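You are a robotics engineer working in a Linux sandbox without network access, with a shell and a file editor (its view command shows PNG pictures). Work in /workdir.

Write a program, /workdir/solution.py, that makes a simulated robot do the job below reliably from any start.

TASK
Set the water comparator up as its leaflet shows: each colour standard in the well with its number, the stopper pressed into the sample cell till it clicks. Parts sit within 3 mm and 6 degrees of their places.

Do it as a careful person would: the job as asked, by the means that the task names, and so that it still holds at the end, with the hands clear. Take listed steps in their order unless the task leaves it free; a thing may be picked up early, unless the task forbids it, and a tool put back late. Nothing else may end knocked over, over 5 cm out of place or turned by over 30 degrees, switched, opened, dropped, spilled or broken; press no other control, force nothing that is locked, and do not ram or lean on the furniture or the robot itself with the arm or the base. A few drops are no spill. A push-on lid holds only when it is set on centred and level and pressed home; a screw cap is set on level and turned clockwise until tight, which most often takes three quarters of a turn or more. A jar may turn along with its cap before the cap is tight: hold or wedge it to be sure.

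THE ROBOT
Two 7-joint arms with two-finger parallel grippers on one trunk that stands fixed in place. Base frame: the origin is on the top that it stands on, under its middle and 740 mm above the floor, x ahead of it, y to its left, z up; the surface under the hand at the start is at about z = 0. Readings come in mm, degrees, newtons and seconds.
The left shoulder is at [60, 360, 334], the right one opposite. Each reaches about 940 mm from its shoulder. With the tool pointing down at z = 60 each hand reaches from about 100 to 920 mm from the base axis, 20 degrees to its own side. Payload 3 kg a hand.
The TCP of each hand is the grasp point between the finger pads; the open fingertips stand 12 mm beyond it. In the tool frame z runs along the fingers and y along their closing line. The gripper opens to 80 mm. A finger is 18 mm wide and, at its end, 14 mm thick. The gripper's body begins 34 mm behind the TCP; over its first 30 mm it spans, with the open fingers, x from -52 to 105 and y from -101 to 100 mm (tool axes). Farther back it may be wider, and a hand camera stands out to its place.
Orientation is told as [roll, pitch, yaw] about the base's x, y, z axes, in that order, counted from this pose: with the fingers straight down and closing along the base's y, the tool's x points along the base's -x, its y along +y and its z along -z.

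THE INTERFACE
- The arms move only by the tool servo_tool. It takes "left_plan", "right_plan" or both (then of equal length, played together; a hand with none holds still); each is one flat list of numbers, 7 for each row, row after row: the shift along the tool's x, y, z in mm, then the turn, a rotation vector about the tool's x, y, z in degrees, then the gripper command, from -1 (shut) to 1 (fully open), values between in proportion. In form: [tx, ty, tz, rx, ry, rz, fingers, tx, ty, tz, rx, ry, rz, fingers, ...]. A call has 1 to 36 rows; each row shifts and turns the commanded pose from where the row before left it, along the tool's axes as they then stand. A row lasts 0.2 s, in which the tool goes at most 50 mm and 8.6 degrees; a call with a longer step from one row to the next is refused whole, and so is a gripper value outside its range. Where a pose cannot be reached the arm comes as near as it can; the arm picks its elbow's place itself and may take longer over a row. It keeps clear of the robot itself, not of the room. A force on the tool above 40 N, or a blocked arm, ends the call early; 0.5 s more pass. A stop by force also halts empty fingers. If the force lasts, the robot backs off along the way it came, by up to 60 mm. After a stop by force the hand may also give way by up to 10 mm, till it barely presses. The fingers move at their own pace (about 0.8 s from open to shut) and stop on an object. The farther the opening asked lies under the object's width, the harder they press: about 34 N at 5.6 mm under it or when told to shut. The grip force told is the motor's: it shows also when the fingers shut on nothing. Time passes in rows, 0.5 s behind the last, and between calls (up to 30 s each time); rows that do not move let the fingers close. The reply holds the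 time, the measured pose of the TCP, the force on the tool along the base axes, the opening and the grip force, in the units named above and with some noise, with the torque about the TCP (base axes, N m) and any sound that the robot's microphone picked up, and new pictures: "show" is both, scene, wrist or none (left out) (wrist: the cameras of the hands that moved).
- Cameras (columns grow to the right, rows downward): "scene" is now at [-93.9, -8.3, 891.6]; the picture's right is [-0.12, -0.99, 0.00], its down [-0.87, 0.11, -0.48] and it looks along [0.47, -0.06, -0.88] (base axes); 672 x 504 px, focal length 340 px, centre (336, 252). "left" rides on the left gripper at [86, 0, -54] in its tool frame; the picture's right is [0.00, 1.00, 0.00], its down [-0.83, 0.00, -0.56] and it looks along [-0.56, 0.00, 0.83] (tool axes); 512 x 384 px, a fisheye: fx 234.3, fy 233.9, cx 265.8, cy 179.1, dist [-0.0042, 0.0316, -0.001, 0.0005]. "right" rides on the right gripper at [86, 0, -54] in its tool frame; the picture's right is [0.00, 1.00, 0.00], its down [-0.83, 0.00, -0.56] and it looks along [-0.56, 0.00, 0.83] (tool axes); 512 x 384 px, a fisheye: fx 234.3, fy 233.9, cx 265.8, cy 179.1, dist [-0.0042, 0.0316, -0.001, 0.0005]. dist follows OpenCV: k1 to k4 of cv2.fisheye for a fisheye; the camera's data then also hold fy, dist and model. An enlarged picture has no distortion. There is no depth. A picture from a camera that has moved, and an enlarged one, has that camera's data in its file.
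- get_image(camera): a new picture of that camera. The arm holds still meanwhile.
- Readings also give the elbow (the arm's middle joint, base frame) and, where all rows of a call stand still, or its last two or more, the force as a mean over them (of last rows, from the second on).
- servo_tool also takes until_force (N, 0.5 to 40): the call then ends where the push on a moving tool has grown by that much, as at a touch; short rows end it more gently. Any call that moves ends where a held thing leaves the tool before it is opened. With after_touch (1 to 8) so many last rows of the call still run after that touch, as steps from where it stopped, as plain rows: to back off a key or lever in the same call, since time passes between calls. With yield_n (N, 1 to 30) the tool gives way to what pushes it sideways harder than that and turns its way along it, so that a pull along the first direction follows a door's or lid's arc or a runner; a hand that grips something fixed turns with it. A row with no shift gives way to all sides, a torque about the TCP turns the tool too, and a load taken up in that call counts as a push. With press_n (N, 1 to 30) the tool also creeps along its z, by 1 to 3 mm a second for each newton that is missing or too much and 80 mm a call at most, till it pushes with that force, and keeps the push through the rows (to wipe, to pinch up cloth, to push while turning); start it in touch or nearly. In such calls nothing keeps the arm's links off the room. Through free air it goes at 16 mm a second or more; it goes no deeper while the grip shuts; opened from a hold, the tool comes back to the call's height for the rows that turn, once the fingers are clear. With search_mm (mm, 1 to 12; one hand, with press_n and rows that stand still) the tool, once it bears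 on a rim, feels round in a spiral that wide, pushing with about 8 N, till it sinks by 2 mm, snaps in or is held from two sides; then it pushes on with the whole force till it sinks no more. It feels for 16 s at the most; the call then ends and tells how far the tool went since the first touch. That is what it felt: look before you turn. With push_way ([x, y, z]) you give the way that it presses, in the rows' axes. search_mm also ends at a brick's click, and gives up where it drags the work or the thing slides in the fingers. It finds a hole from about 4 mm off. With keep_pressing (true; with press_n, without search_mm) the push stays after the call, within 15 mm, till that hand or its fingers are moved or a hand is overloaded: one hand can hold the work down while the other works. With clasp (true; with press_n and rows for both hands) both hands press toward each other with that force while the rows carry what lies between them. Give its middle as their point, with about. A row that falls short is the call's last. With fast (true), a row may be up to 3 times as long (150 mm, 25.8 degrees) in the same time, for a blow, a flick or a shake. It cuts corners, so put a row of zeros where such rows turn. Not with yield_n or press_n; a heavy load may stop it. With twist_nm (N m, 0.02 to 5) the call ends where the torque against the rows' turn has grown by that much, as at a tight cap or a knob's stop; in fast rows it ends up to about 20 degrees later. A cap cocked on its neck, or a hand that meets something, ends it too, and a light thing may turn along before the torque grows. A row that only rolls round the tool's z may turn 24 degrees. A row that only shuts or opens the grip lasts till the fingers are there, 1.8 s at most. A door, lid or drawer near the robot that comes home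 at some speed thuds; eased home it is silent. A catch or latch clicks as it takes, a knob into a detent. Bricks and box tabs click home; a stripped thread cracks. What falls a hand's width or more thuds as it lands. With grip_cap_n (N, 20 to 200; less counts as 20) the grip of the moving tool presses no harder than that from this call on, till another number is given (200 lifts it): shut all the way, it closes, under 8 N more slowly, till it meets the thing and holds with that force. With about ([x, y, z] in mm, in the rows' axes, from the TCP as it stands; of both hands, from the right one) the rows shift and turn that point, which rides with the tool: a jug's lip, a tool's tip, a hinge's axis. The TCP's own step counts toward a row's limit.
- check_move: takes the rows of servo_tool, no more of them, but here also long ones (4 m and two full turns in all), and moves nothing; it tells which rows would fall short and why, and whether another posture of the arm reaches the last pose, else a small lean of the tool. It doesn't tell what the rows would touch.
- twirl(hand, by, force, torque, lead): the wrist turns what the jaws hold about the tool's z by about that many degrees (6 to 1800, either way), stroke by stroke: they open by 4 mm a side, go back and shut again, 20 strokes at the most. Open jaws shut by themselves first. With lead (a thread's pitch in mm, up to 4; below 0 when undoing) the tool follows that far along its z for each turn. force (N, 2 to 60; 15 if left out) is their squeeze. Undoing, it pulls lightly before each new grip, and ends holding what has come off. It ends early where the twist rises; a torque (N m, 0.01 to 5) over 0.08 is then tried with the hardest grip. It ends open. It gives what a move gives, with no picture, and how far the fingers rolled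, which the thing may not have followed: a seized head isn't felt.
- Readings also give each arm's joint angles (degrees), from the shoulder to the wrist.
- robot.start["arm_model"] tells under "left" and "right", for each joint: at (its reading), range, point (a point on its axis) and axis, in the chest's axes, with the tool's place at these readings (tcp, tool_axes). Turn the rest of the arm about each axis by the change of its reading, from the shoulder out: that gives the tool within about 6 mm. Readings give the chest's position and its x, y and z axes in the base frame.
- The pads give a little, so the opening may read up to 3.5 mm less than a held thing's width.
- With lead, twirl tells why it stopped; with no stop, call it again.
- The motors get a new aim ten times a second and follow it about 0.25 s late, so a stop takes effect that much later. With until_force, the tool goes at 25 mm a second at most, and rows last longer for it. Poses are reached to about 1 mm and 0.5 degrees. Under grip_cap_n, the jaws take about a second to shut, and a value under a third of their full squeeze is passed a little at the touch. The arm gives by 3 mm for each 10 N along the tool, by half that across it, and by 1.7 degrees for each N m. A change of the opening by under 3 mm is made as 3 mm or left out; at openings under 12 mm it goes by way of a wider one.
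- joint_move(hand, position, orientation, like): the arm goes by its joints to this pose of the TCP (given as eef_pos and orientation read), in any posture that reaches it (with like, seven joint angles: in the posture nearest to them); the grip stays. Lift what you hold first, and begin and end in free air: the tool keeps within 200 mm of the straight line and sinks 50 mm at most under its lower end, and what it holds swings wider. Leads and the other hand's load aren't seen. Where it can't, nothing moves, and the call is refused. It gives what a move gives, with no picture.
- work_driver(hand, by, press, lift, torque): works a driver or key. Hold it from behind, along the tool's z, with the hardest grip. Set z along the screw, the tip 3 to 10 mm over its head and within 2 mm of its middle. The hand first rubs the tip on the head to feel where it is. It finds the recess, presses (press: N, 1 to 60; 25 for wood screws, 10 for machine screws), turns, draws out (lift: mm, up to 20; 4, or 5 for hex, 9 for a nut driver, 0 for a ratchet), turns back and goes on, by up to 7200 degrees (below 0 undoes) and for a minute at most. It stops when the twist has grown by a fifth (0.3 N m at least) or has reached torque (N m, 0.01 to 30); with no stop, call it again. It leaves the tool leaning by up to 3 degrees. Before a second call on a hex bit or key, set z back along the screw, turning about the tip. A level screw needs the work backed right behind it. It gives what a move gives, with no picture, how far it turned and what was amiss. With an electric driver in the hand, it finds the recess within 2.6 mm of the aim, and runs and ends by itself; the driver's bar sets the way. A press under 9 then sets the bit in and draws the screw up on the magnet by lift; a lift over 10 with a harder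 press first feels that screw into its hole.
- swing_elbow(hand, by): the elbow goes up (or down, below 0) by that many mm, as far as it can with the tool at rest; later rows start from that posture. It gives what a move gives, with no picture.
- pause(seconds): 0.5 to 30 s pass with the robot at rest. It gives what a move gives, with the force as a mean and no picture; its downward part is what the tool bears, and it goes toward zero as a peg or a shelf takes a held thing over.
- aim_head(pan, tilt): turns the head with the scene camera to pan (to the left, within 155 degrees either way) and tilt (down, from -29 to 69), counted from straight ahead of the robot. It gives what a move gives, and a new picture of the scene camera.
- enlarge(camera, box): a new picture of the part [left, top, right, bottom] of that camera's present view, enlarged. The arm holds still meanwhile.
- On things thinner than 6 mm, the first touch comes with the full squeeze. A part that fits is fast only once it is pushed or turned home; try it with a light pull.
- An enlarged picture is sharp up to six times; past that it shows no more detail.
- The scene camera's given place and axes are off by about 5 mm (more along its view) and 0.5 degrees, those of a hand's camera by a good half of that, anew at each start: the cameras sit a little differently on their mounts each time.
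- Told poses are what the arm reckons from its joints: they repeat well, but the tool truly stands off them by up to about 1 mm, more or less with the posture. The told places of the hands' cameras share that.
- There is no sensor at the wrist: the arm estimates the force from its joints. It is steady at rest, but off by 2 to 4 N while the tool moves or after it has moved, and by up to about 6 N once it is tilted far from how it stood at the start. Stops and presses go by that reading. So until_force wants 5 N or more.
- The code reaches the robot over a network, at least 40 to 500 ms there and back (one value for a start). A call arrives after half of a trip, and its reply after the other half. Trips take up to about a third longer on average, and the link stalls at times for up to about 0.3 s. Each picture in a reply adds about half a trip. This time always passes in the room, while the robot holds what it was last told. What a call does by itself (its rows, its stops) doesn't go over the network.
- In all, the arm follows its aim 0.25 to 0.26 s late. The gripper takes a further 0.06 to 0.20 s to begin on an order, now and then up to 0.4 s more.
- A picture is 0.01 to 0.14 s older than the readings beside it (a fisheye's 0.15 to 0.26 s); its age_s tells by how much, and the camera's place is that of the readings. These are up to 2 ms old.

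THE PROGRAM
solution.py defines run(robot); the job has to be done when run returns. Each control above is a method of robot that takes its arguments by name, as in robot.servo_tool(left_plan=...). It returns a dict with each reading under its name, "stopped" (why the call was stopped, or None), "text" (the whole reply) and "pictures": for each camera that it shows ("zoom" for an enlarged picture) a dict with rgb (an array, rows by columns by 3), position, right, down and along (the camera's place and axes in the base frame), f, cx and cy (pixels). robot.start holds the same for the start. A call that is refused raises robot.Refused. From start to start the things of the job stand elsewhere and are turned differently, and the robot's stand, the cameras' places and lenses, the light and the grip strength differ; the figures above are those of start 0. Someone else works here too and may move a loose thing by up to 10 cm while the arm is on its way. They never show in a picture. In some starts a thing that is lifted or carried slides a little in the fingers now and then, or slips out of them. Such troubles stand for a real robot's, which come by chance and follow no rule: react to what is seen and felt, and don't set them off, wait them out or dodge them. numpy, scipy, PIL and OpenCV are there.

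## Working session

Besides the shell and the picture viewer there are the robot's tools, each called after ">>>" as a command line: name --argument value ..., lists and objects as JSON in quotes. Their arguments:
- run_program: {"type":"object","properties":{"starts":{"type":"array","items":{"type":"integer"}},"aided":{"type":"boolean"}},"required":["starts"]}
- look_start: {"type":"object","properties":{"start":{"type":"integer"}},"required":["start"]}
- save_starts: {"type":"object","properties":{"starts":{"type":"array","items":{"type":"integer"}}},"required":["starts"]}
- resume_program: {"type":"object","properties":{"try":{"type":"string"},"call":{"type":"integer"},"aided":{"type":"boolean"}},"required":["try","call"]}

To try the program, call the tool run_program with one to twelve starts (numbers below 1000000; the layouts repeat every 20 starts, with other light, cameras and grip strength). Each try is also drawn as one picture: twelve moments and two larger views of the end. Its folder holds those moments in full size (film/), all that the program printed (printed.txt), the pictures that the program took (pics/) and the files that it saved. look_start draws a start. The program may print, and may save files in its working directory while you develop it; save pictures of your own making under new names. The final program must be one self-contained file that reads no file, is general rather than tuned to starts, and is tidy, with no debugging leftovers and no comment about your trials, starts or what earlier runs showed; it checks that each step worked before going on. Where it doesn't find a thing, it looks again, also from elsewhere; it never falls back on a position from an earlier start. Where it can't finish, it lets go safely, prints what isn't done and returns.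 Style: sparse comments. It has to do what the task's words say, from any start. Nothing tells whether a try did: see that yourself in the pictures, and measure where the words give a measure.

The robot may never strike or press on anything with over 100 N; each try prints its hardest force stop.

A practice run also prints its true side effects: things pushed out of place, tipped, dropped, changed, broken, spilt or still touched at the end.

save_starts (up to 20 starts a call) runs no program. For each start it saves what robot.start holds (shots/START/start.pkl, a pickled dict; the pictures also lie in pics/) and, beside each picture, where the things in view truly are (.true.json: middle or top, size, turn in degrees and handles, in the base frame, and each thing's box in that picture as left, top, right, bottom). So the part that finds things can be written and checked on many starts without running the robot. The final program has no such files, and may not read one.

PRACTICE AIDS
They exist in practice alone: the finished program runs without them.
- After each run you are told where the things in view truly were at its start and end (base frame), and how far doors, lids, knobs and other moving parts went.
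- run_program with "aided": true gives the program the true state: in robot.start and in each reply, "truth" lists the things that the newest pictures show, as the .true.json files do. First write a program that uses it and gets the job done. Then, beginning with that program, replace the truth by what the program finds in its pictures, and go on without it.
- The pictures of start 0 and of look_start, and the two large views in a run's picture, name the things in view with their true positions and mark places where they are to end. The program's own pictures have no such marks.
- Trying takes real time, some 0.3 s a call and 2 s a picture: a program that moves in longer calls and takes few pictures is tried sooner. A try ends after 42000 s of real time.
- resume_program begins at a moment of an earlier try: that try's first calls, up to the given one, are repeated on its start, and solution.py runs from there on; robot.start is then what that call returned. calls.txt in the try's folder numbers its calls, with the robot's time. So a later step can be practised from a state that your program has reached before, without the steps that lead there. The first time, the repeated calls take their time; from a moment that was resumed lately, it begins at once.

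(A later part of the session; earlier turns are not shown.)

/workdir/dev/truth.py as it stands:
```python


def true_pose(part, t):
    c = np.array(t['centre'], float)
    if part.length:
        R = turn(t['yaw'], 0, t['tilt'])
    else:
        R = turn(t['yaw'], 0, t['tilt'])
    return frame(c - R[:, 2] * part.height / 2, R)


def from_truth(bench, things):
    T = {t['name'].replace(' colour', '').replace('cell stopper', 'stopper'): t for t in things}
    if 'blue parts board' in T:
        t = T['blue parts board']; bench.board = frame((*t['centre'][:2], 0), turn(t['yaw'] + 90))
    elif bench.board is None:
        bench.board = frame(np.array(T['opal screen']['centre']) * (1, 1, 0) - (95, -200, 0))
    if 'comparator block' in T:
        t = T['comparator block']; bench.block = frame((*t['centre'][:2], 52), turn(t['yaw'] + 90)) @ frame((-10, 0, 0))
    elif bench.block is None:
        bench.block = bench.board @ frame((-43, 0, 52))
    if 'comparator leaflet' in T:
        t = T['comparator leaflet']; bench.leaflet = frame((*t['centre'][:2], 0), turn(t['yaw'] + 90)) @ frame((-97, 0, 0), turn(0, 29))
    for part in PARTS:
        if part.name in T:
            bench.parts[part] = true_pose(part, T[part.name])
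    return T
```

```bash
cd /workdir && wc -l dev/*.py && cat dev/build.sh
```

```text
   113 dev/aided.py
    22 dev/cam.py
    33 dev/data.py
    25 dev/e1.py
    23 dev/e2.py
    67 dev/e3.py
    39 dev/lib0.py
    13 dev/mont.py
   360 dev/old_p1.py
   126 dev/old_p3.py
   445 dev/p1_core.py
   149 dev/p2a_view.py
   289 dev/p2b_see.py
   201 dev/p3_plan.py
   428 dev/p4_job.py
    56 dev/spy.py
     9 dev/t1.py
    15 dev/t10.py
    24 dev/t11.py
     7 dev/t12.py
     6 dev/t13.py
    15 dev/t14.py
    24 dev/t15.py
    12 dev/t16.py
     3 dev/t2.py
    23 dev/t3.py
    17 dev/t4.py
    23 dev/t5.py
    13 dev/t6.py
    19 dev/t7.py
    18 dev/t8.py
    13 dev/t9.py
    16 dev/test_plan.py
    27 dev/truth.py
  2673 total
cd /workdir/dev
case $1 in
 final) cat p1_core.py p2a_view.py p2b_see.py p3_plan.py p4_job.py > ../solution.py;;
 *) cat p1_core.py p2a_view.py p2b_see.py p3_plan.py p4_job.py truth.py spy.py $1 > ../solution.py;;
esac
python3 -m py_compile ../solution.py && wc -l ../solution.py; rm -rf ../__pycache__
```

```bash
cd /workdir && cat dev/p1_core.py
```

```text
"""Sets up the water comparator in the leaflet's order: cell, stopper, six standards, screen."""
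from dataclasses import dataclass
from functools import lru_cache
from itertools import islice

import cv2
import numpy as np
from scipy.optimize import least_squares
from scipy.spatial.transform import Rotation

norm = np.linalg.norm
inv = np.linalg.inv
UP = np.array([0.0, 0.0, 1.0])
DOWN = np.diag([-1.0, 1.0, -1.0])

BOARD_TOP, RACK_TOP, BLOCK_TOP = 12.0, 36.0, 52.0
WELL_DEPTH = 28.0
SLOT_X = 40.5
CAMERA = np.array([86.0, 0.0, -54.0])
HOVER = 45.0
WHITE, BOARD_BLUE = (None, 0, 0), (208, 25, 0.2)


class Trouble(Exception):
    """A step did not work out."""


@dataclass(frozen=True)
class Part:
    """A part's frame lies in the middle of its foot, with z along its height.

    seat is that point in the block's frame (mouth of the sample well, x to the slot).
    colour is a hue, how far it may stray, and the saturation that it has at least.
    """
    name: str
    radius: float
    height: float
    grip_height: float
    seat: tuple
    colour: tuple = WHITE
    length: float = 0.0


CELL = Part('sample cell', 12.0, 62.0, 53.0, (0, 0, -WELL_DEPTH))
STOPPER = Part('stopper', 12.0, 19.0, 20.5, (0, 0, 26.0), (3, 12, 0.35))
STANDARDS = tuple(
    Part(f'{name} standard', 8.0, 74.0, 68.0, (0, y, -WELL_DEPTH), colour)
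    for name, y, colour in (('orange', 116, (22, 11, 0.45)), ('yellow', 79, (48, 14, 0.45)),
                            ('green', 42, (115, 32, 0.28)), ('teal', -42, (176, 17, 0.3)),
                            ('blue', -79, (229, 14, 0.35)), ('purple', -116, (280, 30, 0.22))))
SCREEN = Part('opal screen', 2.0, 70.0, 67.0, (SLOT_X, 0, -WELL_DEPTH), length=200.0)
PARTS = (CELL, STOPPER, *STANDARDS, SCREEN)
SEEN = {part: 0.7 if part is CELL else 0.55 for part in PARTS}


# ---------------------------------------------------------------- geometry

def unit(v):
    return v / (norm(v, axis=-1, keepdims=True) + 1e-12)


def wrap(degrees):
    return (degrees + 180) % 360 - 180


def turn(yaw=0.0, pitch=0.0, roll=0.0):
    return Rotation.from_euler('xyz', [roll, pitch, yaw], degrees=True).as_matrix()


def frame(place=(0, 0, 0), axes=np.eye(3)):
    pose = np.eye(4)
    pose[:3, :3], pose[:3, 3] = axes, place
    return pose


def tool_frame(place, yaw=0.0, pitch=0.0, roll=0.0):
    return frame(place, turn(yaw, pitch, roll) @ DOWN)


def axis_frame(foot, axis, side):
    side = unit(side - axis * (side @ axis))
    return frame(foot, np.column_stack([np.cross(side, axis), side, axis]))


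def shifted(pose, by):
    return frame(pose[:3, 3] + by, pose[:3, :3])


def spun(pose, degrees):
    return frame(pose[:3, 3], turn(degrees) @ pose[:3, :3])


def gap(a, b):
    return norm(a[:3, 3] - b[:3, 3])


def carried(pose, points):
    return np.asarray(points, float) @ pose[:3, :3].T + pose[:3, 3]


def heading(pose):
    return np.degrees(np.arctan2(-pose[0, 1], pose[1, 1]))


def lean(pose):
    return np.degrees(np.arccos(np.clip(pose[2, 2], -1, 1)))


def angle_between(a, b):
    return np.degrees(Rotation.from_matrix(a[:3, :3].T @ b[:3, :3]).magnitude())


def middle(part, pose):
    return carried(pose, (0, 0, part.height / 2))


def alike(a, b, within):
    return gap(a, b) < within and a[:3, 2] @ b[:3, 2] > 0.98


def follow(part, before, after):
    """The shift and turn on the bench that take a part from one pose to the other."""
    yaw = 0.0
    if part.length or 15 < lean(before) < 165:
        a, b = (pose[:2, 0 if part.length else 2] @ (1, 1j) for pose in (before, after))
        yaw = (np.degrees(np.angle(b / a)) + 90) % 180 - 90
    return frame(middle(part, after), turn(yaw)) @ frame(-middle(part, before))


def grid(low, high, step):
    """Points of the plane z = 0, laid out as a picture."""
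    x, y = (np.arange(a, b + step / 2, step) for a, b in zip(low, high))
    return np.stack(np.meshgrid(x, y, [0.0], indexing='ij'), -1)[:, :, 0]


def box_skin(low, high, step):
    spans = [np.linspace(a, b, int(np.ceil((b - a) / step)) + 1) for a, b in zip(low, high)]
    points = np.stack(np.meshgrid(*spans), -1).reshape(-1, 3)
    return points[(np.isclose(points, low) | np.isclose(points, high)).any(1)]


@lru_cache(None)
def hand_skin(opening):
    """Points on the hand, in the tool's frame."""
    w = opening / 2
    shank = box_skin((-10, w + 6, -34), (10, w + 14, -5), 4)
    shank[:, 1] += np.interp(shank[:, 2], (-23, -5), (13, 0))
    finger = np.vstack([box_skin((-9, w, -6), (9, w + 14, 12), 4), shank])
    body = [((-15, -98, -44), (15, 98, -34), 7), ((-22, -102, -70), (22, 102, -44), 9),
            ((-30, -102, -112), (30, 102, -70), 14), ((-52, -17, -82), (-28, 17, -44), 7),
            ((72, -15, -82), (108, 15, -46), 7), ((25, -8, -105), (75, 8, -68), 9),
            ((-46, -60, -180), (46, 60, -112), 18), ((-60, -60, -280), (60, 60, -180), 24)]
    return np.vstack([finger, finger * (1, -1, 1)] + [box_skin(*b) for b in body])


@lru_cache(None)
def part_skin(part):
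    if part.length:
        half = part.length / 2
        return box_skin((-half, -part.radius, 0), (half, part.radius, part.height), 7)
    a, z = np.meshgrid(np.linspace(0, 2 * np.pi, 13)[1:], np.linspace(0, part.height, 11))
    return np.stack([part.radius * np.cos(a), part.radius * np.sin(a), z], -1).reshape(-1, 3)


def box(pose, low, high):
    back, mid, half = inv(pose), np.add(low, high) / 2, np.subtract(high, low) / 2

    def distance(points):
        d = np.abs(carried(back, points) - mid) - half
        return norm(np.maximum(d, 0), axis=1) + np.minimum(d.max(1), 0)
    return distance


def rod(pose, radius, height):
    back = inv(pose)

    def distance(points):
        p = carried(back, points)
        side = np.hypot(p[:, 0], p[:, 1]) - radius
        end = np.abs(p[:, 2] - height / 2) - height / 2
        return np.hypot(np.maximum(side, 0), np.maximum(end, 0)) + np.minimum(np.maximum(side, end), 0)
    return distance


def solid(part, pose):
    if part.length:
        half = part.length / 2
        return box(pose, (-half, -part.radius, 0), (half, part.radius, part.height))
    return rod(pose, part.radius, part.height)


def clearance(points, solids):
    return min(float(distance(points).min()) for distance in solids)


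def unhidden(eye, points, solids):
    steps = np.concatenate([np.arange(1, 40, 2.5), np.arange(40, 130, 3)])
    rays = points[:, None] + unit(eye - points)[:, None] * steps[:, None]
    free = np.ones(len(points), bool)
    for distance in solids:
        free &= distance(rays.reshape(-1, 3)).reshape(len(points), -1).min(1) > -0.5
    return free


class Bench:
    """Where things were last seen. The board's frame lies in the middle of its underside."""

    def __init__(self):
        self.board = self.block = self.leaflet = None
        self.parts = {}

    def seat(self, part):
        return self.block @ frame(part.seat, turn(90 if part.length else 0))

    def seated(self, part):
        return part in self.parts and alike(self.parts[part], self.seat(part), 6)

    def sockets(self, part):
        """The poses in which a part can stand in a holder or a hole."""
        if part is SCREEN:
            return [self.board @ frame((95, -200, BOARD_TOP), turn(90)), self.seat(part)]
        if part not in STANDARDS:
            return [self.seat(part)]
        holes = [self.board @ frame((x, y, BOARD_TOP)) for x in (-55, 20) for y in (199, 247, 295)]
        return holes + [self.seat(standard) for standard in STANDARDS]

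    def ground(self):
        return [lambda points: points[:, 2], box(self.board, (-130, -350, 0), (130, 350, BOARD_TOP))]

    def fixtures(self):
        solids = [box(self.block, (-34, -137, -40), (54, 137, 0)),
                  box(self.board, (-75, 175, 0), (40, 319, RACK_TOP)),
                  box(self.leaflet, (0, -215, 0), (150, 215, 308))]
        return solids + [box(self.board, (84, y - 12, 0), (106, y + 12, 28)) for y in (-140, -260)]

    def obstacles(self, but=()):
        return self.fixtures() + [solid(p, pose) for p, pose in self.parts.items() if p not in but]

    def blinds(self, part):
        """What can hide a part."""
        return self.ground() + self.obstacles(but=(part, CELL))

    def places(self, low, high, step):
        """A grid over a stretch of the board's frame, on whatever carries a thing there."""
        points = carried(self.board, grid(low, high, step).reshape(-1, 3))
        points[:, 2] = self.floor(points)
        return points

    def underside(self, part, pose):
        return carried(pose, part_skin(part))[:, 2].min()

    def levels(self, part, pose):
        """The pose on each level that may carry a part which is seen about there."""
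        if any(alike(pose, socket, 6) for socket in self.sockets(part)):
            return [pose]
        heights = np.unique(self.floor(middle(part, pose) + grid((-10, -10), (10, 10), 10).reshape(-1, 3)))
        return [shifted(pose, (height - self.underside(part, pose)) * UP) for height in heights]

    def carries(self, part, pose):
        """Whether a part could rest like this: on something, and not in it."""
        core = carried(pose, (part_skin(part) - (0, 0, part.height / 2)) * 0.6 + (0, 0, part.height / 2))
        under = self.floor(core).max()
        return abs(under - self.underside(part, pose)) < 4

    def floor(self, points):
        """The height of whatever carries a thing at these places."""
        points = np.atleast_2d(points)
        height = np.zeros(len(points))
        for pose, low, high, top in ((self.board, (-130, -350), (130, 350), BOARD_TOP),
                                     (self.board, (-75, 175), (40, 319), RACK_TOP),
                                     (self.block, (-32, -135), (52, 135), BLOCK_TOP)):
            p = carried(inv(pose), points)[:, :2]
            height[((p > low) & (p < high)).all(1)] = top
        return height


# ---------------------------------------------------------------- arms

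class Link:
    """The robot's controls, with the newest readings and what was heard."""

    def __init__(self, robot):
        self.robot, self.now, self.sounds = robot, robot.start, []

    def __call__(self, control, **arguments):
        try:
            reply = getattr(self.robot, control)(**arguments)
        except self.robot.Refused as refusal:
            raise Trouble(f'{control} was refused: {refusal}') from refusal
        if 'left_eef_pos' in reply:
            self.now = reply
        self.sounds += [line for line in reply['text'].splitlines() if line.startswith('heard')]
        return reply


class Arm:
    def __init__(self, link, side):
        self.link, self.side = link, side
        self.sign = 1 if side == 'left' else -1
        start = link.robot.start
        model = start['arm_model'][side]
        chest = frame(start['chest position'], np.array(start['chest axes']).T)
        self.zero = np.radians(model['at'])
        self.limits = np.array(model['range'])
        self.pivots = carried(chest, model['point'])
        self.axes = unit(np.array(model['axis']) @ chest[:3, :3].T)
        self.home = chest @ frame(model['tcp'], Rotation.from_matrix(np.array(model['tool_axes']).T).as_matrix())
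        self.shoulder = self.pivots[0]
        self.fingers = 1.0
        self.load = None

    def read(self, name):
        return self.link.now[f'{self.side}_{name}']

    @property
    def pose(self):
        roll, pitch, yaw = self.read('orientation')
        return tool_frame(self.read('eef_pos'), yaw, pitch, roll)

    @property
    def opening(self):
        return self.read('grip_width')

    def bearing(self, place):
        d = np.asarray(place) - self.shoulder
        return np.degrees(np.arctan2(d[..., 1], d[..., 0]))

    def angles(self, pose):
        """Yaw, pitch and roll, with the yaw unwrapped into the last joint's range."""
        roll, pitch, yaw = Rotation.from_matrix(pose[:3, :3] @ DOWN).as_euler('xyz', degrees=True)
        mid = self.bearing(pose[:3, 3] - 200 * pose[:3, 2]) - 45 * self.sign
        return np.array([mid + wrap(yaw - mid), pitch, roll])

    def chain(self, q):
        rot, off = np.tile(np.eye(3), (len(q), 1, 1)), np.zeros((len(q), 3))
        pivots, axes = [], []
        for pivot, axis, angle in zip(self.pivots, self.axes, (q - self.zero).T):
            pivots.append(rot @ pivot + off)
            axes.append(rot @ axis)
            rot = rot @ Rotation.from_rotvec(np.outer(angle, axis)).as_matrix()
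            off = pivots[-1] - rot @ pivot
        return rot @ self.home[:3, 3] + off, rot @ self.home[:3, :3], np.stack(pivots, 1), np.stack(axes, 1)

    def postures(self, poses):
        """Elbow-up joint angles for these tool poses, whether they reach, and the joints' places."""
        poses = np.asarray(poses)
        bearing = self.bearing(poses[:, :3, 3] - 200 * poses[:, :3, 2])
        yaw = np.array([self.angles(pose)[0] for pose in poses])
        q = np.tile([0.0, 0, 0, 120, 0, 60, 0], (len(poses), 1))
        q[:, 0], q[:, 6] = -self.sign * bearing, self.sign * (yaw - bearing)
        q, free = np.radians(q), [0, 1, 3, 4, 5, 6]
        for _ in range(25):
            place, rot, pivots, axes = self.chain(q)
            twist = Rotation.from_matrix(poses[:, :3, :3] @ rot.transpose(0, 2, 1)).as_rotvec()
            miss = np.hstack([(poses[:, :3, 3] - place) / 300, twist])
            rates = np.concatenate([np.cross(axes, place[:, None] - pivots) / 300, axes], 2)[:, free]
            step = np.linalg.solve(rates @ rates.transpose(0, 2, 1) + 0.002 * np.eye(6), rates @ miss[..., None])
            q[:, free] += np.clip(step[..., 0], -0.4, 0.4)
        return np.degrees(q), norm(miss, axis=1) < 0.005, pivots

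    def strain(self, poses, room):
        """0 for tool poses that the arm takes easily, more near its limits, inf beyond them."""
        q, reached, pivots = self.postures(poses)
        spare = np.minimum(q - self.limits[:, 0], self.limits[:, 1] - q)
        spare[:, 3] = np.minimum(spare[:, 3], q[:, 3] - 34)
        spare[:, 4] = 130 - np.abs(q[:, 4])
        cost = (np.maximum(0, 1 - spare / 22) ** 2).sum(1) * 8
        gap = np.min([distance(pivots[:, 4]) for distance in room], 0)
        return np.where(reached & (spare.min(1) > 5) & (gap > 85), cost, np.inf)

    def body(self):
        foot = frame((*self.shoulder[:2], 0))
        return [rod(foot, 85, 200), rod(shifted(foot, 200 * UP), 125, 220)]

    def skin(self):
        points = hand_skin(round(max(self.opening, 40 * (self.fingers + 1))))
        if self.load is None:
            return points
        return np.vstack([points, carried(self.load.hold, part_skin(self.load.part))])

    def line(self, start, end, step, swing=7.0):
        """Poses from start to end, eased at both ends and bowed away from the shoulder."""
        a, b = self.angles(start), self.angles(end)
        p, q = start[:3, 3], end[:3, 3]
        t = np.linspace(0, 1, 50)[:, None]
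        places, angles = p + t * (q - p), a + t * (b - a)
        out = (places - self.shoulder) * (1, 1, 0)
        reach = norm(out, axis=1, keepdims=True)
        places += unit(out) * np.maximum(0, np.minimum(380, reach[0] + t * (reach[-1] - reach[0])) - reach)
        effort = np.maximum(norm(np.diff(places, axis=0), axis=1) / step, norm(b - a) / 49 / swing)
        effort = np.concatenate([[0], np.cumsum(effort)])
        if effort[-1] < 1:
            return [end]
        pace = np.cumsum([0.4] + [1] * int(np.ceil(effort[-1])) + [0.4])
        marks = pace / pace[-1] * effort[-1]
        samples = np.column_stack([np.interp(marks, effort, c) for c in np.hstack([places, angles]).T])
        return [tool_frame(s[:3], *s[3:]) for s in samples]

    def rows(self, poses):
        rows, last = [], self.pose
        for pose in poses:
            step = inv(last) @ pose
            spin = Rotation.from_matrix(step[:3, :3]).as_rotvec(degrees=True)
            rows += [float(v) for v in (*step[:3, 3], *spin, self.fingers)]
            last = pose
        return rows

    def play(self, poses, show='none', **options):
        """Runs through the poses and gives the last reply. Only a guarded move may end at a touch."""
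        while True:
            batch, poses = poses[:36], poses[36:]
            reply = self.link('servo_tool', **{f'{self.side}_plan': self.rows(batch)},
                              show='none' if poses else show, **options)
            if self.load and self.opening < max(self.load.width - 5, 1.5):
                part, self.load = self.load.part, None
                raise Trouble(f'the {part.name} slipped out of the fingers')
            if reply['stopped'] and not options:
                raise Trouble(f'the {self.side} arm was stopped')
            if reply['stopped']:
                return reply
            if not options and (gap(self.pose, batch[-1]) > 14 or angle_between(self.pose, batch[-1]) > 5):
                raise Trouble(f'the {self.side} arm fell short')
            if not poses:
                return reply

    def move(self, *ends, step=35.0, rest=0, **options):
        poses, last = [], self.pose
        for end in ends:
            poses += self.line(last, end, step)
            last = end
        return self.play(poses + [last] * rest, **options)

    def feel(self, stages, force):
        """Goes straight down by each (distance, step) until something resists. Tells whether it did."""
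        drops = np.cumsum(np.concatenate([np.full(int(np.ceil(d / step)), d / np.ceil(d / step))
                                          for d, step in stages if d > 0]))
        return bool(self.play([shifted(self.pose, -d * UP) for d in drops], until_force=force)['stopped'])

    def grip(self, opening):
        self.fingers = opening / 40 - 1
        return self.play([self.pose])

    def reaches(self, *ends):
        poses = [pose for a, b in zip((self.pose, *ends), ends) for pose in self.line(a, b, 400, 60)[1:] or [b]]
        return 'fall short' not in self.link('check_move', **{f'{self.side}_plan': self.rows(poses[:36])})['text']
```

```bash
cd /workdir && cat dev/p4_job.py
```

```text
# ---------------------------------------------------------------- looking

class Eyes:
    """Keeps the bench up to date from the three cameras."""

    def __init__(self, link, bench):
        self.link, self.bench = link, bench
        self.mounts, self.head_fix = {}, np.eye(4)

    def calibrate(self, arm):
        """Takes the camera's pose from the better of two looks at the open fingers."""
        picture = self.link('get_image', camera=arm.side)['pictures'][arm.side]
        mount, fit = fit_pads(View(picture), arm.pose, arm.opening)
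        if fit > self.mounts.get(arm, (None, -1))[1]:
            self.mounts[arm] = mount, fit

    def hand(self, arm, reply=None):
        reply = reply or self.link('get_image', camera=arm.side)
        return View(reply['pictures'][arm.side], arm.pose @ self.mounts[arm][0])

    def head(self, picture):
        return View(picture, self.head_fix @ told_pose(picture))

    def whole(self):
        return self.head(self.link('get_image', camera='scene')['pictures']['scene'])

    def enlarged(self, whole, points):
        uv = np.clip(whole.pixels(points), 0, whole.size)
        corners = [int(v) for v in (*uv.min(0), *uv.max(0))]
        return self.head(self.link('enlarge', camera='scene', box=corners)['pictures']['zoom'])

    def overview(self):
        """Finds the board, the block and the leaflet, and gives a sharp view of the bench from above."""
        for pan, tilt in ((0, 62), (35, 52), (-35, 52)):
            whole = self.head(self.link('aim_head', pan=pan, tilt=tilt)['pictures']['scene'])
            board = find_board(whole)
            if board is None:
                continue
            tiles = [carried(board, grid((-260, y - 195), (190, y + 195), 30).reshape(-1, 3)) for y in (-350, 350, 0)]
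            span = np.vstack(tiles)[:, :2]
            view = top_view([whole] + [self.enlarged(whole, tile) for tile in tiles], span.min(0), span.max(0), 0.75)
            board = fit_board(view, board)
            block = fit_block(view, board @ frame((-43, 0, BLOCK_TOP)), 115, range(-36, 37, 3))
            leaflet = fit_leaflet(whole, board)
            if block is not None and leaflet is not None:
                self.bench.board, self.bench.block, self.bench.leaflet = board, block, leaflet
                return view
        raise Trouble('the comparator is not in sight')

    def block(self, view):
        """Updates the block's pose from a hand's camera."""
        block = fit_block(view, self.bench.block)
        if block is None:
            block = fit_block(view, self.bench.block, 110, range(-30, 31, 3))
        if block is None:
            raise Trouble('the labels on the block are not in sight')
        step = block @ inv(self.bench.block)
        for part, pose in self.bench.parts.items():
            if self.bench.seated(part):
                self.bench.parts[part] = step @ pose
        self.bench.block = block

    def best(self, views, part, guesses, reach):
        """The best fit of a part near any of the guesses, and its score; a fit in a socket is favoured."""
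        solids, sockets = self.bench.blinds(part), self.bench.sockets(part)
        found, top = None, -1
        for guess in guesses:
            pose, fit = fit_part(views, part, guess, on_floor(part, guess, reach), solids)
            if any(alike(pose, socket, 6) for socket in sockets):
                fit += 0.08
            elif not self.bench.carries(part, pose):
                fit -= 0.2
            if fit > top:
                found, top = pose, fit
        return found, top

    def search(self, view, part, places):
        """Looks for a part in its sockets and over these places; notes it if it is found."""
        sockets = [pose for pose in self.bench.sockets(part) if view.shows(middle(part, pose))]
        pose, fit = self.best([view], part, sockets, 2.5)
        if fit < 0.85:
            places = places[view.shows(places)]
            guesses = candidates(view, part, places[::3] if part.length else places, 8) if len(places) else []
            guesses = [level for guess in guesses for level in self.bench.levels(part, guess)]
            pose, fit = max((pose, fit), self.best([view], part, guesses, 3), key=lambda f: f[1])
        if fit > SEEN[part]:
            self.bench.parts[part] = pose
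        return fit > SEEN[part]

    def close_up(self, views, part):
        """Updates a part's pose from close by, also if it has been moved."""
        guess = self.bench.parts.pop(part)
        pose, fit = self.best(views, part, self.bench.levels(part, guess), 4)
        if fit > SEEN[part] + 0.1:
            self.bench.parts[part] = pose
            return pose
        around = carried(inv(self.bench.board), middle(part, guess))[:2]
        if not self.search(views[-1], part, self.bench.places(around - 130, around + 130, 3)):
            raise Trouble(f'the {part.name} is not where it was seen')
        return self.bench.parts[part]

    def in_hand(self, views, plan):
        """Updates how a part sits in the fingers. It can slide down and turn between the pads."""
        tool = plan.arm.pose
        (x, y, _), still = tool[:3, :3].T, np.zeros(3)
        ways = [(*2.5 * UP, *still), (*x * (3 if plan.part.length else 0.5), *still), (*still, *y * 1.2),
                (*y * 0.3, *still)]
        pose, fit = fit_part(views, plan.part, tool @ plan.hold, ways, (), tool[:3, 3], 0.012)
        if fit < 0.5:
            ways = np.multiply(ways, [[2.5], [3], [8], [1]])
            pose, fit = fit_part(views, plan.part, tool @ plan.hold, ways, (), tool[:3, 3], 0.012)
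        if fit > 0.4:
            plan.hold = inv(tool) @ pose


# ---------------------------------------------------------------- the job

class Job:
    def __init__(self, robot):
        self.link, self.bench = Link(robot), Bench()
        self.arms = [Arm(self.link, side) for side in ('left', 'right')]
        self.planner, self.eyes = Planner(self.arms, self.bench), Eyes(self.link, self.bench)
        self.done = set()

    def park(self, arm):
        goal = tool_frame((270, 720 * arm.sign, 350), 60 * arm.sign)
        if gap(arm.pose, goal) > 20:
            raised = shifted(arm.pose, max(0, 230 - arm.pose[2, 3]) * UP)
            arm.move(raised, step=25)
            arm.fingers = 1.0
            arm.move(goal, step=45, rest=1)
            self.link('swing_elbow', hand=arm.side, by=150)

    def go(self, arm, goal, step=35.0, rest=2, **options):
        return arm.move(*self.planner.route(arm, goal), step=step, rest=rest, **options)

    def visit(self, poses):
        """Brings the hand that has it easiest to one of the poses, and gives its view from there."""
        strains = [(strain, arm, pose) for arm in self.arms
                   for pose, strain in zip(poses, arm.strain(poses, self.planner.room())) if np.isfinite(strain)]
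        for _, arm, pose in sorted(strains, key=lambda s: s[0]):
            self.clear_for(arm)
            if arm.reaches(pose):
                return arm, self.eyes.hand(arm, self.go(arm, pose, show='wrist'))
        raise Trouble('neither hand gets there')

    def clear_for(self, arm):
        self.park(self.arms[arm is self.arms[0]])

    def begin(self):
        """Calibrates the hands' cameras on their fingers, and the head's on the block as a hand sees it."""
        for arm in self.arms:
            self.eyes.calibrate(arm)
            self.park(arm)
            self.eyes.calibrate(arm)
        view = self.eyes.overview()
        told = self.bench.block
        over = shifted(told, 110 * UP)
        _, near = self.visit([tool_frame(carried(over, (0, y, 0)), heading(told)) for y in (0, -60, 60)])
        self.eyes.block(near)
        if gap(told, self.bench.block) < 30:
            fix = self.bench.block @ inv(told)
            self.eyes.head_fix, view.pose = fix @ self.eyes.head_fix, fix @ view.pose
            self.bench.board = fit_board(view, frame((fix @ self.bench.board)[:3, 3] * (1, 1, 0), turn(heading(self.bench.board))))
            self.bench.leaflet = fix @ self.bench.leaflet
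        self.take_stock(view)

    def take_stock(self, view):
        places = self.bench.places((-250, -520), (140, 520), 4)
        for part in reversed(PARTS):
            self.bench.parts.pop(part, None)
            if part is CELL and self.bench.seated(STOPPER):
                self.bench.parts[part] = self.bench.seat(part)
            else:
                self.eyes.search(view, part, places)
        self.done = {part for part in self.done if self.bench.seated(part)}

    def survey(self):
        for arm in self.arms:
            self.park(arm)
        self.take_stock(self.eyes.overview())

    def seek(self, part):
        """Looks with the hands' cameras where the head's doesn't see."""
        places = self.bench.places((-250, -520), (140, 520), 4)
        for y, yaw in ((-230, -90), (230, 90), (60, -90), (-60, 90), (-330, 0), (330, 0)):
            poses = [tool_frame(carried(self.bench.board, (x, y, 230)), heading(self.bench.board) + yaw) for x in (-50, 20)]
            try:
                _, view = self.visit(poses)
            except Trouble:
                continue
            if self.eyes.search(view, part, places[norm(places - view.eye, axis=1) < 520]):
                return
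        raise Trouble(f'the {part.name} is nowhere to be seen')

    def choose(self, part):
        for plan in self.planner.moves(part, self.bench.parts[part]):
            self.clear_for(plan.arm)
            stops = [shifted(pose, rise * UP) for pose in (plan.pick, plan.place) for rise in (90, 0, 90)]
            if plan.arm.reaches(*stops):
                return plan
        raise Trouble(f'neither hand can take the {part.name}')

    def take(self, plan):
        """Looks, reaches down, looks again and grips. False if the part isn't where the plan has it."""
        arm, part = plan.arm, plan.part
        planned, views = self.bench.parts[part], []
        arm.fingers = plan.opening / 40 - 1
        reply = self.go(arm, shifted(plan.pick, HOVER * UP), show='wrist')
        for rise in (HOVER, 0):
            views.append(self.eyes.hand(arm, reply))
            pose = self.eyes.close_up(views, part)
            if not alike(pose, planned, 7):
                arm.move(shifted(arm.pose, (HOVER - rise) * UP))
                return False
            pick = follow(part, planned, pose) @ plan.pick
            arm.move(shifted(pick, rise * UP), step=10)
            if rise:
                reply = arm.move(pick, step=5, rest=2, until_force=8, show='wrist')
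                if reply['stopped']:
                    raise Trouble(f'the hand met something on its way to the {part.name}')
        arm.move(pick, rest=1)
        hold = inv(arm.pose) @ pick @ plan.hold
        arm.grip(0)
        if not -4 < arm.opening - plan.width < 2 or arm.opening < 1.5:
            arm.grip(plan.opening)
            raise Trouble(f'the fingers missed the {part.name}')
        plan.hold[[0, 2], 3] = hold[[0, 2], 3]
        arm.load = plan
        del self.bench.parts[part]
        arm.move(shifted(arm.pose, 35 * UP), step=10)
        return True

    def poise(self, plan, height):
        """Brings the held part's foot to that height over its target."""
        goal = shifted(plan.place, height * UP)
        for _ in range(3):
            plan.arm.move(goal, step=8, rest=1)
            if norm(((plan.arm.pose @ plan.hold)[:3, 3] - plan.target[:3, 3])[:2]) < 0.35:
                break

    def sight_seat(self, plan, reply):
        """Sets the plan's target and hold right from what is seen above the seat."""
        part, before = plan.part, self.bench.block
        view = self.eyes.hand(plan.arm, reply)
        if part is SCREEN:
            self.sight_slot(plan, view)
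        else:
            self.eyes.block(view)
            self.eyes.in_hand([view], plan)
        plan.target = frame(self.bench.seat(part)[:3, 3], (self.bench.block @ inv(before) @ plan.target)[:3, :3])
        if part is STOPPER:
            cell, fit = self.eyes.best([view], CELL, [self.bench.seat(CELL)], 1)
            if fit < 0.5:
                self.done.discard(CELL)
                raise Trouble('the sample cell is not in its well')
            plan.target[:2, 3] += np.clip(cell[:2, 3] - plan.target[:2, 3], -1.5, 1.5) / 2

    def sight_slot(self, plan, view):
        """The hand's camera sees the screen edge on: it tells where the slot runs, the head's where it ends."""
        whole = self.eyes.whole()
        side = self.eyes.enlarged(whole, carried(self.bench.block, box_skin((-45, -150, 0), (60, 150, 90), 300)))
        block = fit_block(side, self.bench.block, 110, range(-30, 31, 3))
        if block is None:
            raise Trouble('the labels on the block are not in sight')
        if gap(block, self.bench.block) > 6:
            self.bench.block = block
            return
        self.bench.block = fit_slot(view, self.bench.block)
        side.pose = self.bench.block @ inv(block) @ side.pose
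        self.eyes.in_hand([side], plan)

    def insert(self, plan):
        arm, part = plan.arm, plan.part
        depth = 8.0 if part is STOPPER else WELL_DEPTH
        for attempt in range(5):
            for _ in range(3):
                aim = plan.place
                self.sight_seat(plan, self.go(arm, shifted(aim, (depth + 16) * UP), step=25, show='wrist'))
                if gap(aim, plan.place) < 5:
                    break
            if part is SCREEN:
                plan.target = plan.target @ frame(((0, 0.8, -0.8, 1.6, -1.6)[attempt], 0, 0))
            self.poise(plan, depth + 3)
            if self.press(plan) if part is STOPPER else self.sink(plan, attempt):
                return
            arm.move(shifted(arm.pose, (depth + 10 - self.height(plan)) * UP), step=5)
        raise Trouble(f'the {part.name} does not go in')

    def height(self, plan):
        return (plan.arm.pose @ plan.hold)[2, 3] - plan.target[2, 3]

    def feel_for_hole(self, arm, force):
        down = [float(v) for v in -arm.pose[2, :3]]
        arm.play([arm.pose] * 10, press_n=force, search_mm=4, push_way=down)

    def sink(self, plan, attempt):
        """Lowers a part into its well or slot, slowly at the mouth and the floor. Tells whether it is down."""
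        arm = plan.arm
        arm.feel([(8, 1.5), (self.height(plan) - 11, 5), (8, 1.5)], 10)
        if self.height(plan) > WELL_DEPTH - 5 and attempt and plan.part is not SCREEN:
            self.feel_for_hole(arm, 12)
        if 2 < self.height(plan) < WELL_DEPTH - 5:
            arm.feel([(self.height(plan) + 6, 1.5)], 18)
        return self.height(plan) < 3.5

    def press(self, plan):
        """Presses the stopper into the cell. Tells whether it clicked."""
        self.link.sounds.clear()
        plan.arm.feel([(self.height(plan) + 12, 1)], 30)
        if not self.clicked() and self.height(plan) > 3:
            plan.arm.move(shifted(plan.arm.pose, 8 * UP), step=4)
            self.feel_for_hole(plan.arm, 30)
        return self.clicked() or self.height(plan) < 3

    def clicked(self):
        return any('snap' in sound or 'click' in sound for sound in self.link.sounds)

    def let_go(self, plan):
        """Opens, draws back and looks at how the part stands."""
        arm, part = plan.arm, plan.part
        pushed = arm.read('contact_force')[2]
        if pushed > 8:
            arm.move(shifted(arm.pose, 0.25 * pushed * UP))
        self.bench.parts[part], arm.load = arm.pose @ plan.hold, None
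        arm.grip(min(plan.width + 7, 80))
        return self.eyes.hand(arm, arm.move(shifted(arm.pose, HOVER * UP), step=12, rest=2, show='wrist'))

    def set_down(self, plan):
        self.go(plan.arm, shifted(plan.place, 25 * UP), step=25, rest=1)
        plan.arm.feel([(16, 4), (18, 1.2)], 6)
        view = self.let_go(plan)
        around = carried(inv(self.bench.board), middle(plan.part, self.bench.parts.pop(plan.part)))[:2]
        if not self.eyes.search(view, plan.part, self.bench.places(around - 90, around + 90, 3)):
            raise Trouble(f'the {plan.part.name} did not stay where it was put')

    def check(self, view, part):
        """Counts a part as done if the picture shows it down in its seat."""
        seat = self.bench.seat(part)
        ways = [(0, 0, 4, 0, 0, 0), (0.3, 0, 0, 0, 0, 0), (0, 0.4, 0, 0, 0, 0)]
        pose, fit = fit_part([view], part, seat, ways, self.bench.blinds(part), stiffness=0.01)
        if fit < 0.4:
            raise Trouble(f'the {part.name} is not in its place')
        self.bench.parts[part] = pose
        if pose[2, 3] - seat[2, 3] < 2.5 and (part is not STOPPER or self.clicked()):
            self.done.add(part)

    def push_home(self, part):
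        """Presses with shut fingertips on a part that stands in its seat but may not be down."""
        top = carried(self.bench.seat(part), (0, 0, part.height + 12))
        yaws = np.array([-90, 90] if part is SCREEN else [0, -20, 20]) + heading(self.bench.block)
        arm, _ = self.visit([tool_frame(top + 35 * UP, yaw, pitch) for yaw in yaws for pitch in (0, 10)])
        arm.grip(0)
        self.link.sounds.clear()
        arm.feel([(22, 4), (26, 1)], 33 if part is STOPPER else 10)
        rest = arm.pose[2, 3] - top[2]
        arm.move(shifted(arm.pose, 45 * UP), step=10)
        if rest > 2.5:
            raise Trouble(f'the {part.name} does not go down')
        self.done.add(part)

    def advance(self, part):
        """One step toward having the part in its seat."""
        if part not in self.bench.parts:
            self.seek(part)
        if self.bench.seated(part):
            return self.push_home(part)
        plan = self.choose(part)
        seating = gap(plan.target, self.bench.seat(part)) < 1
        if not self.take(plan):
            return
        if seating:
            self.insert(plan)
            self.check(self.let_go(plan), part)
        else:
            self.set_down(plan)

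    def free_hands(self):
        """Stands a held part on the bench, and draws the hands up."""
        for arm in self.arms:
            plan = arm.load
            if plan is not None:
                arm.move(shifted(arm.pose, 35 * UP), step=10)
                plan.target = self.planner.refuge(plan)
                self.set_down(plan)

    def install(self, part):
        for _ in range(9):
            try:
                if part is STOPPER and CELL not in self.done:
                    return
                self.advance(part)
            except Trouble as trouble:
                print(f'{trouble}; looking again')
                self.recover()
            if part in self.done:
                return

    def recover(self):
        for step in (self.free_hands, self.survey, self.survey):
            try:
                step()
                if step == self.survey:
                    return
            except Trouble as trouble:
                print(trouble)

    def run(self):
        self.begin()
        for _ in range(3):
            for part in PARTS:
                if part not in self.done:
                    self.install(part)
            self.survey()
            if len(self.done) == len(PARTS):
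                return


def run(robot):
    job = Job(robot)
    try:
        job.run()
    except Trouble as trouble:
        print(trouble)
    left = [part.name for part in PARTS if part not in job.done]
    print(f'not done: {", ".join(left)}' if left else 'the comparator is set up')
```

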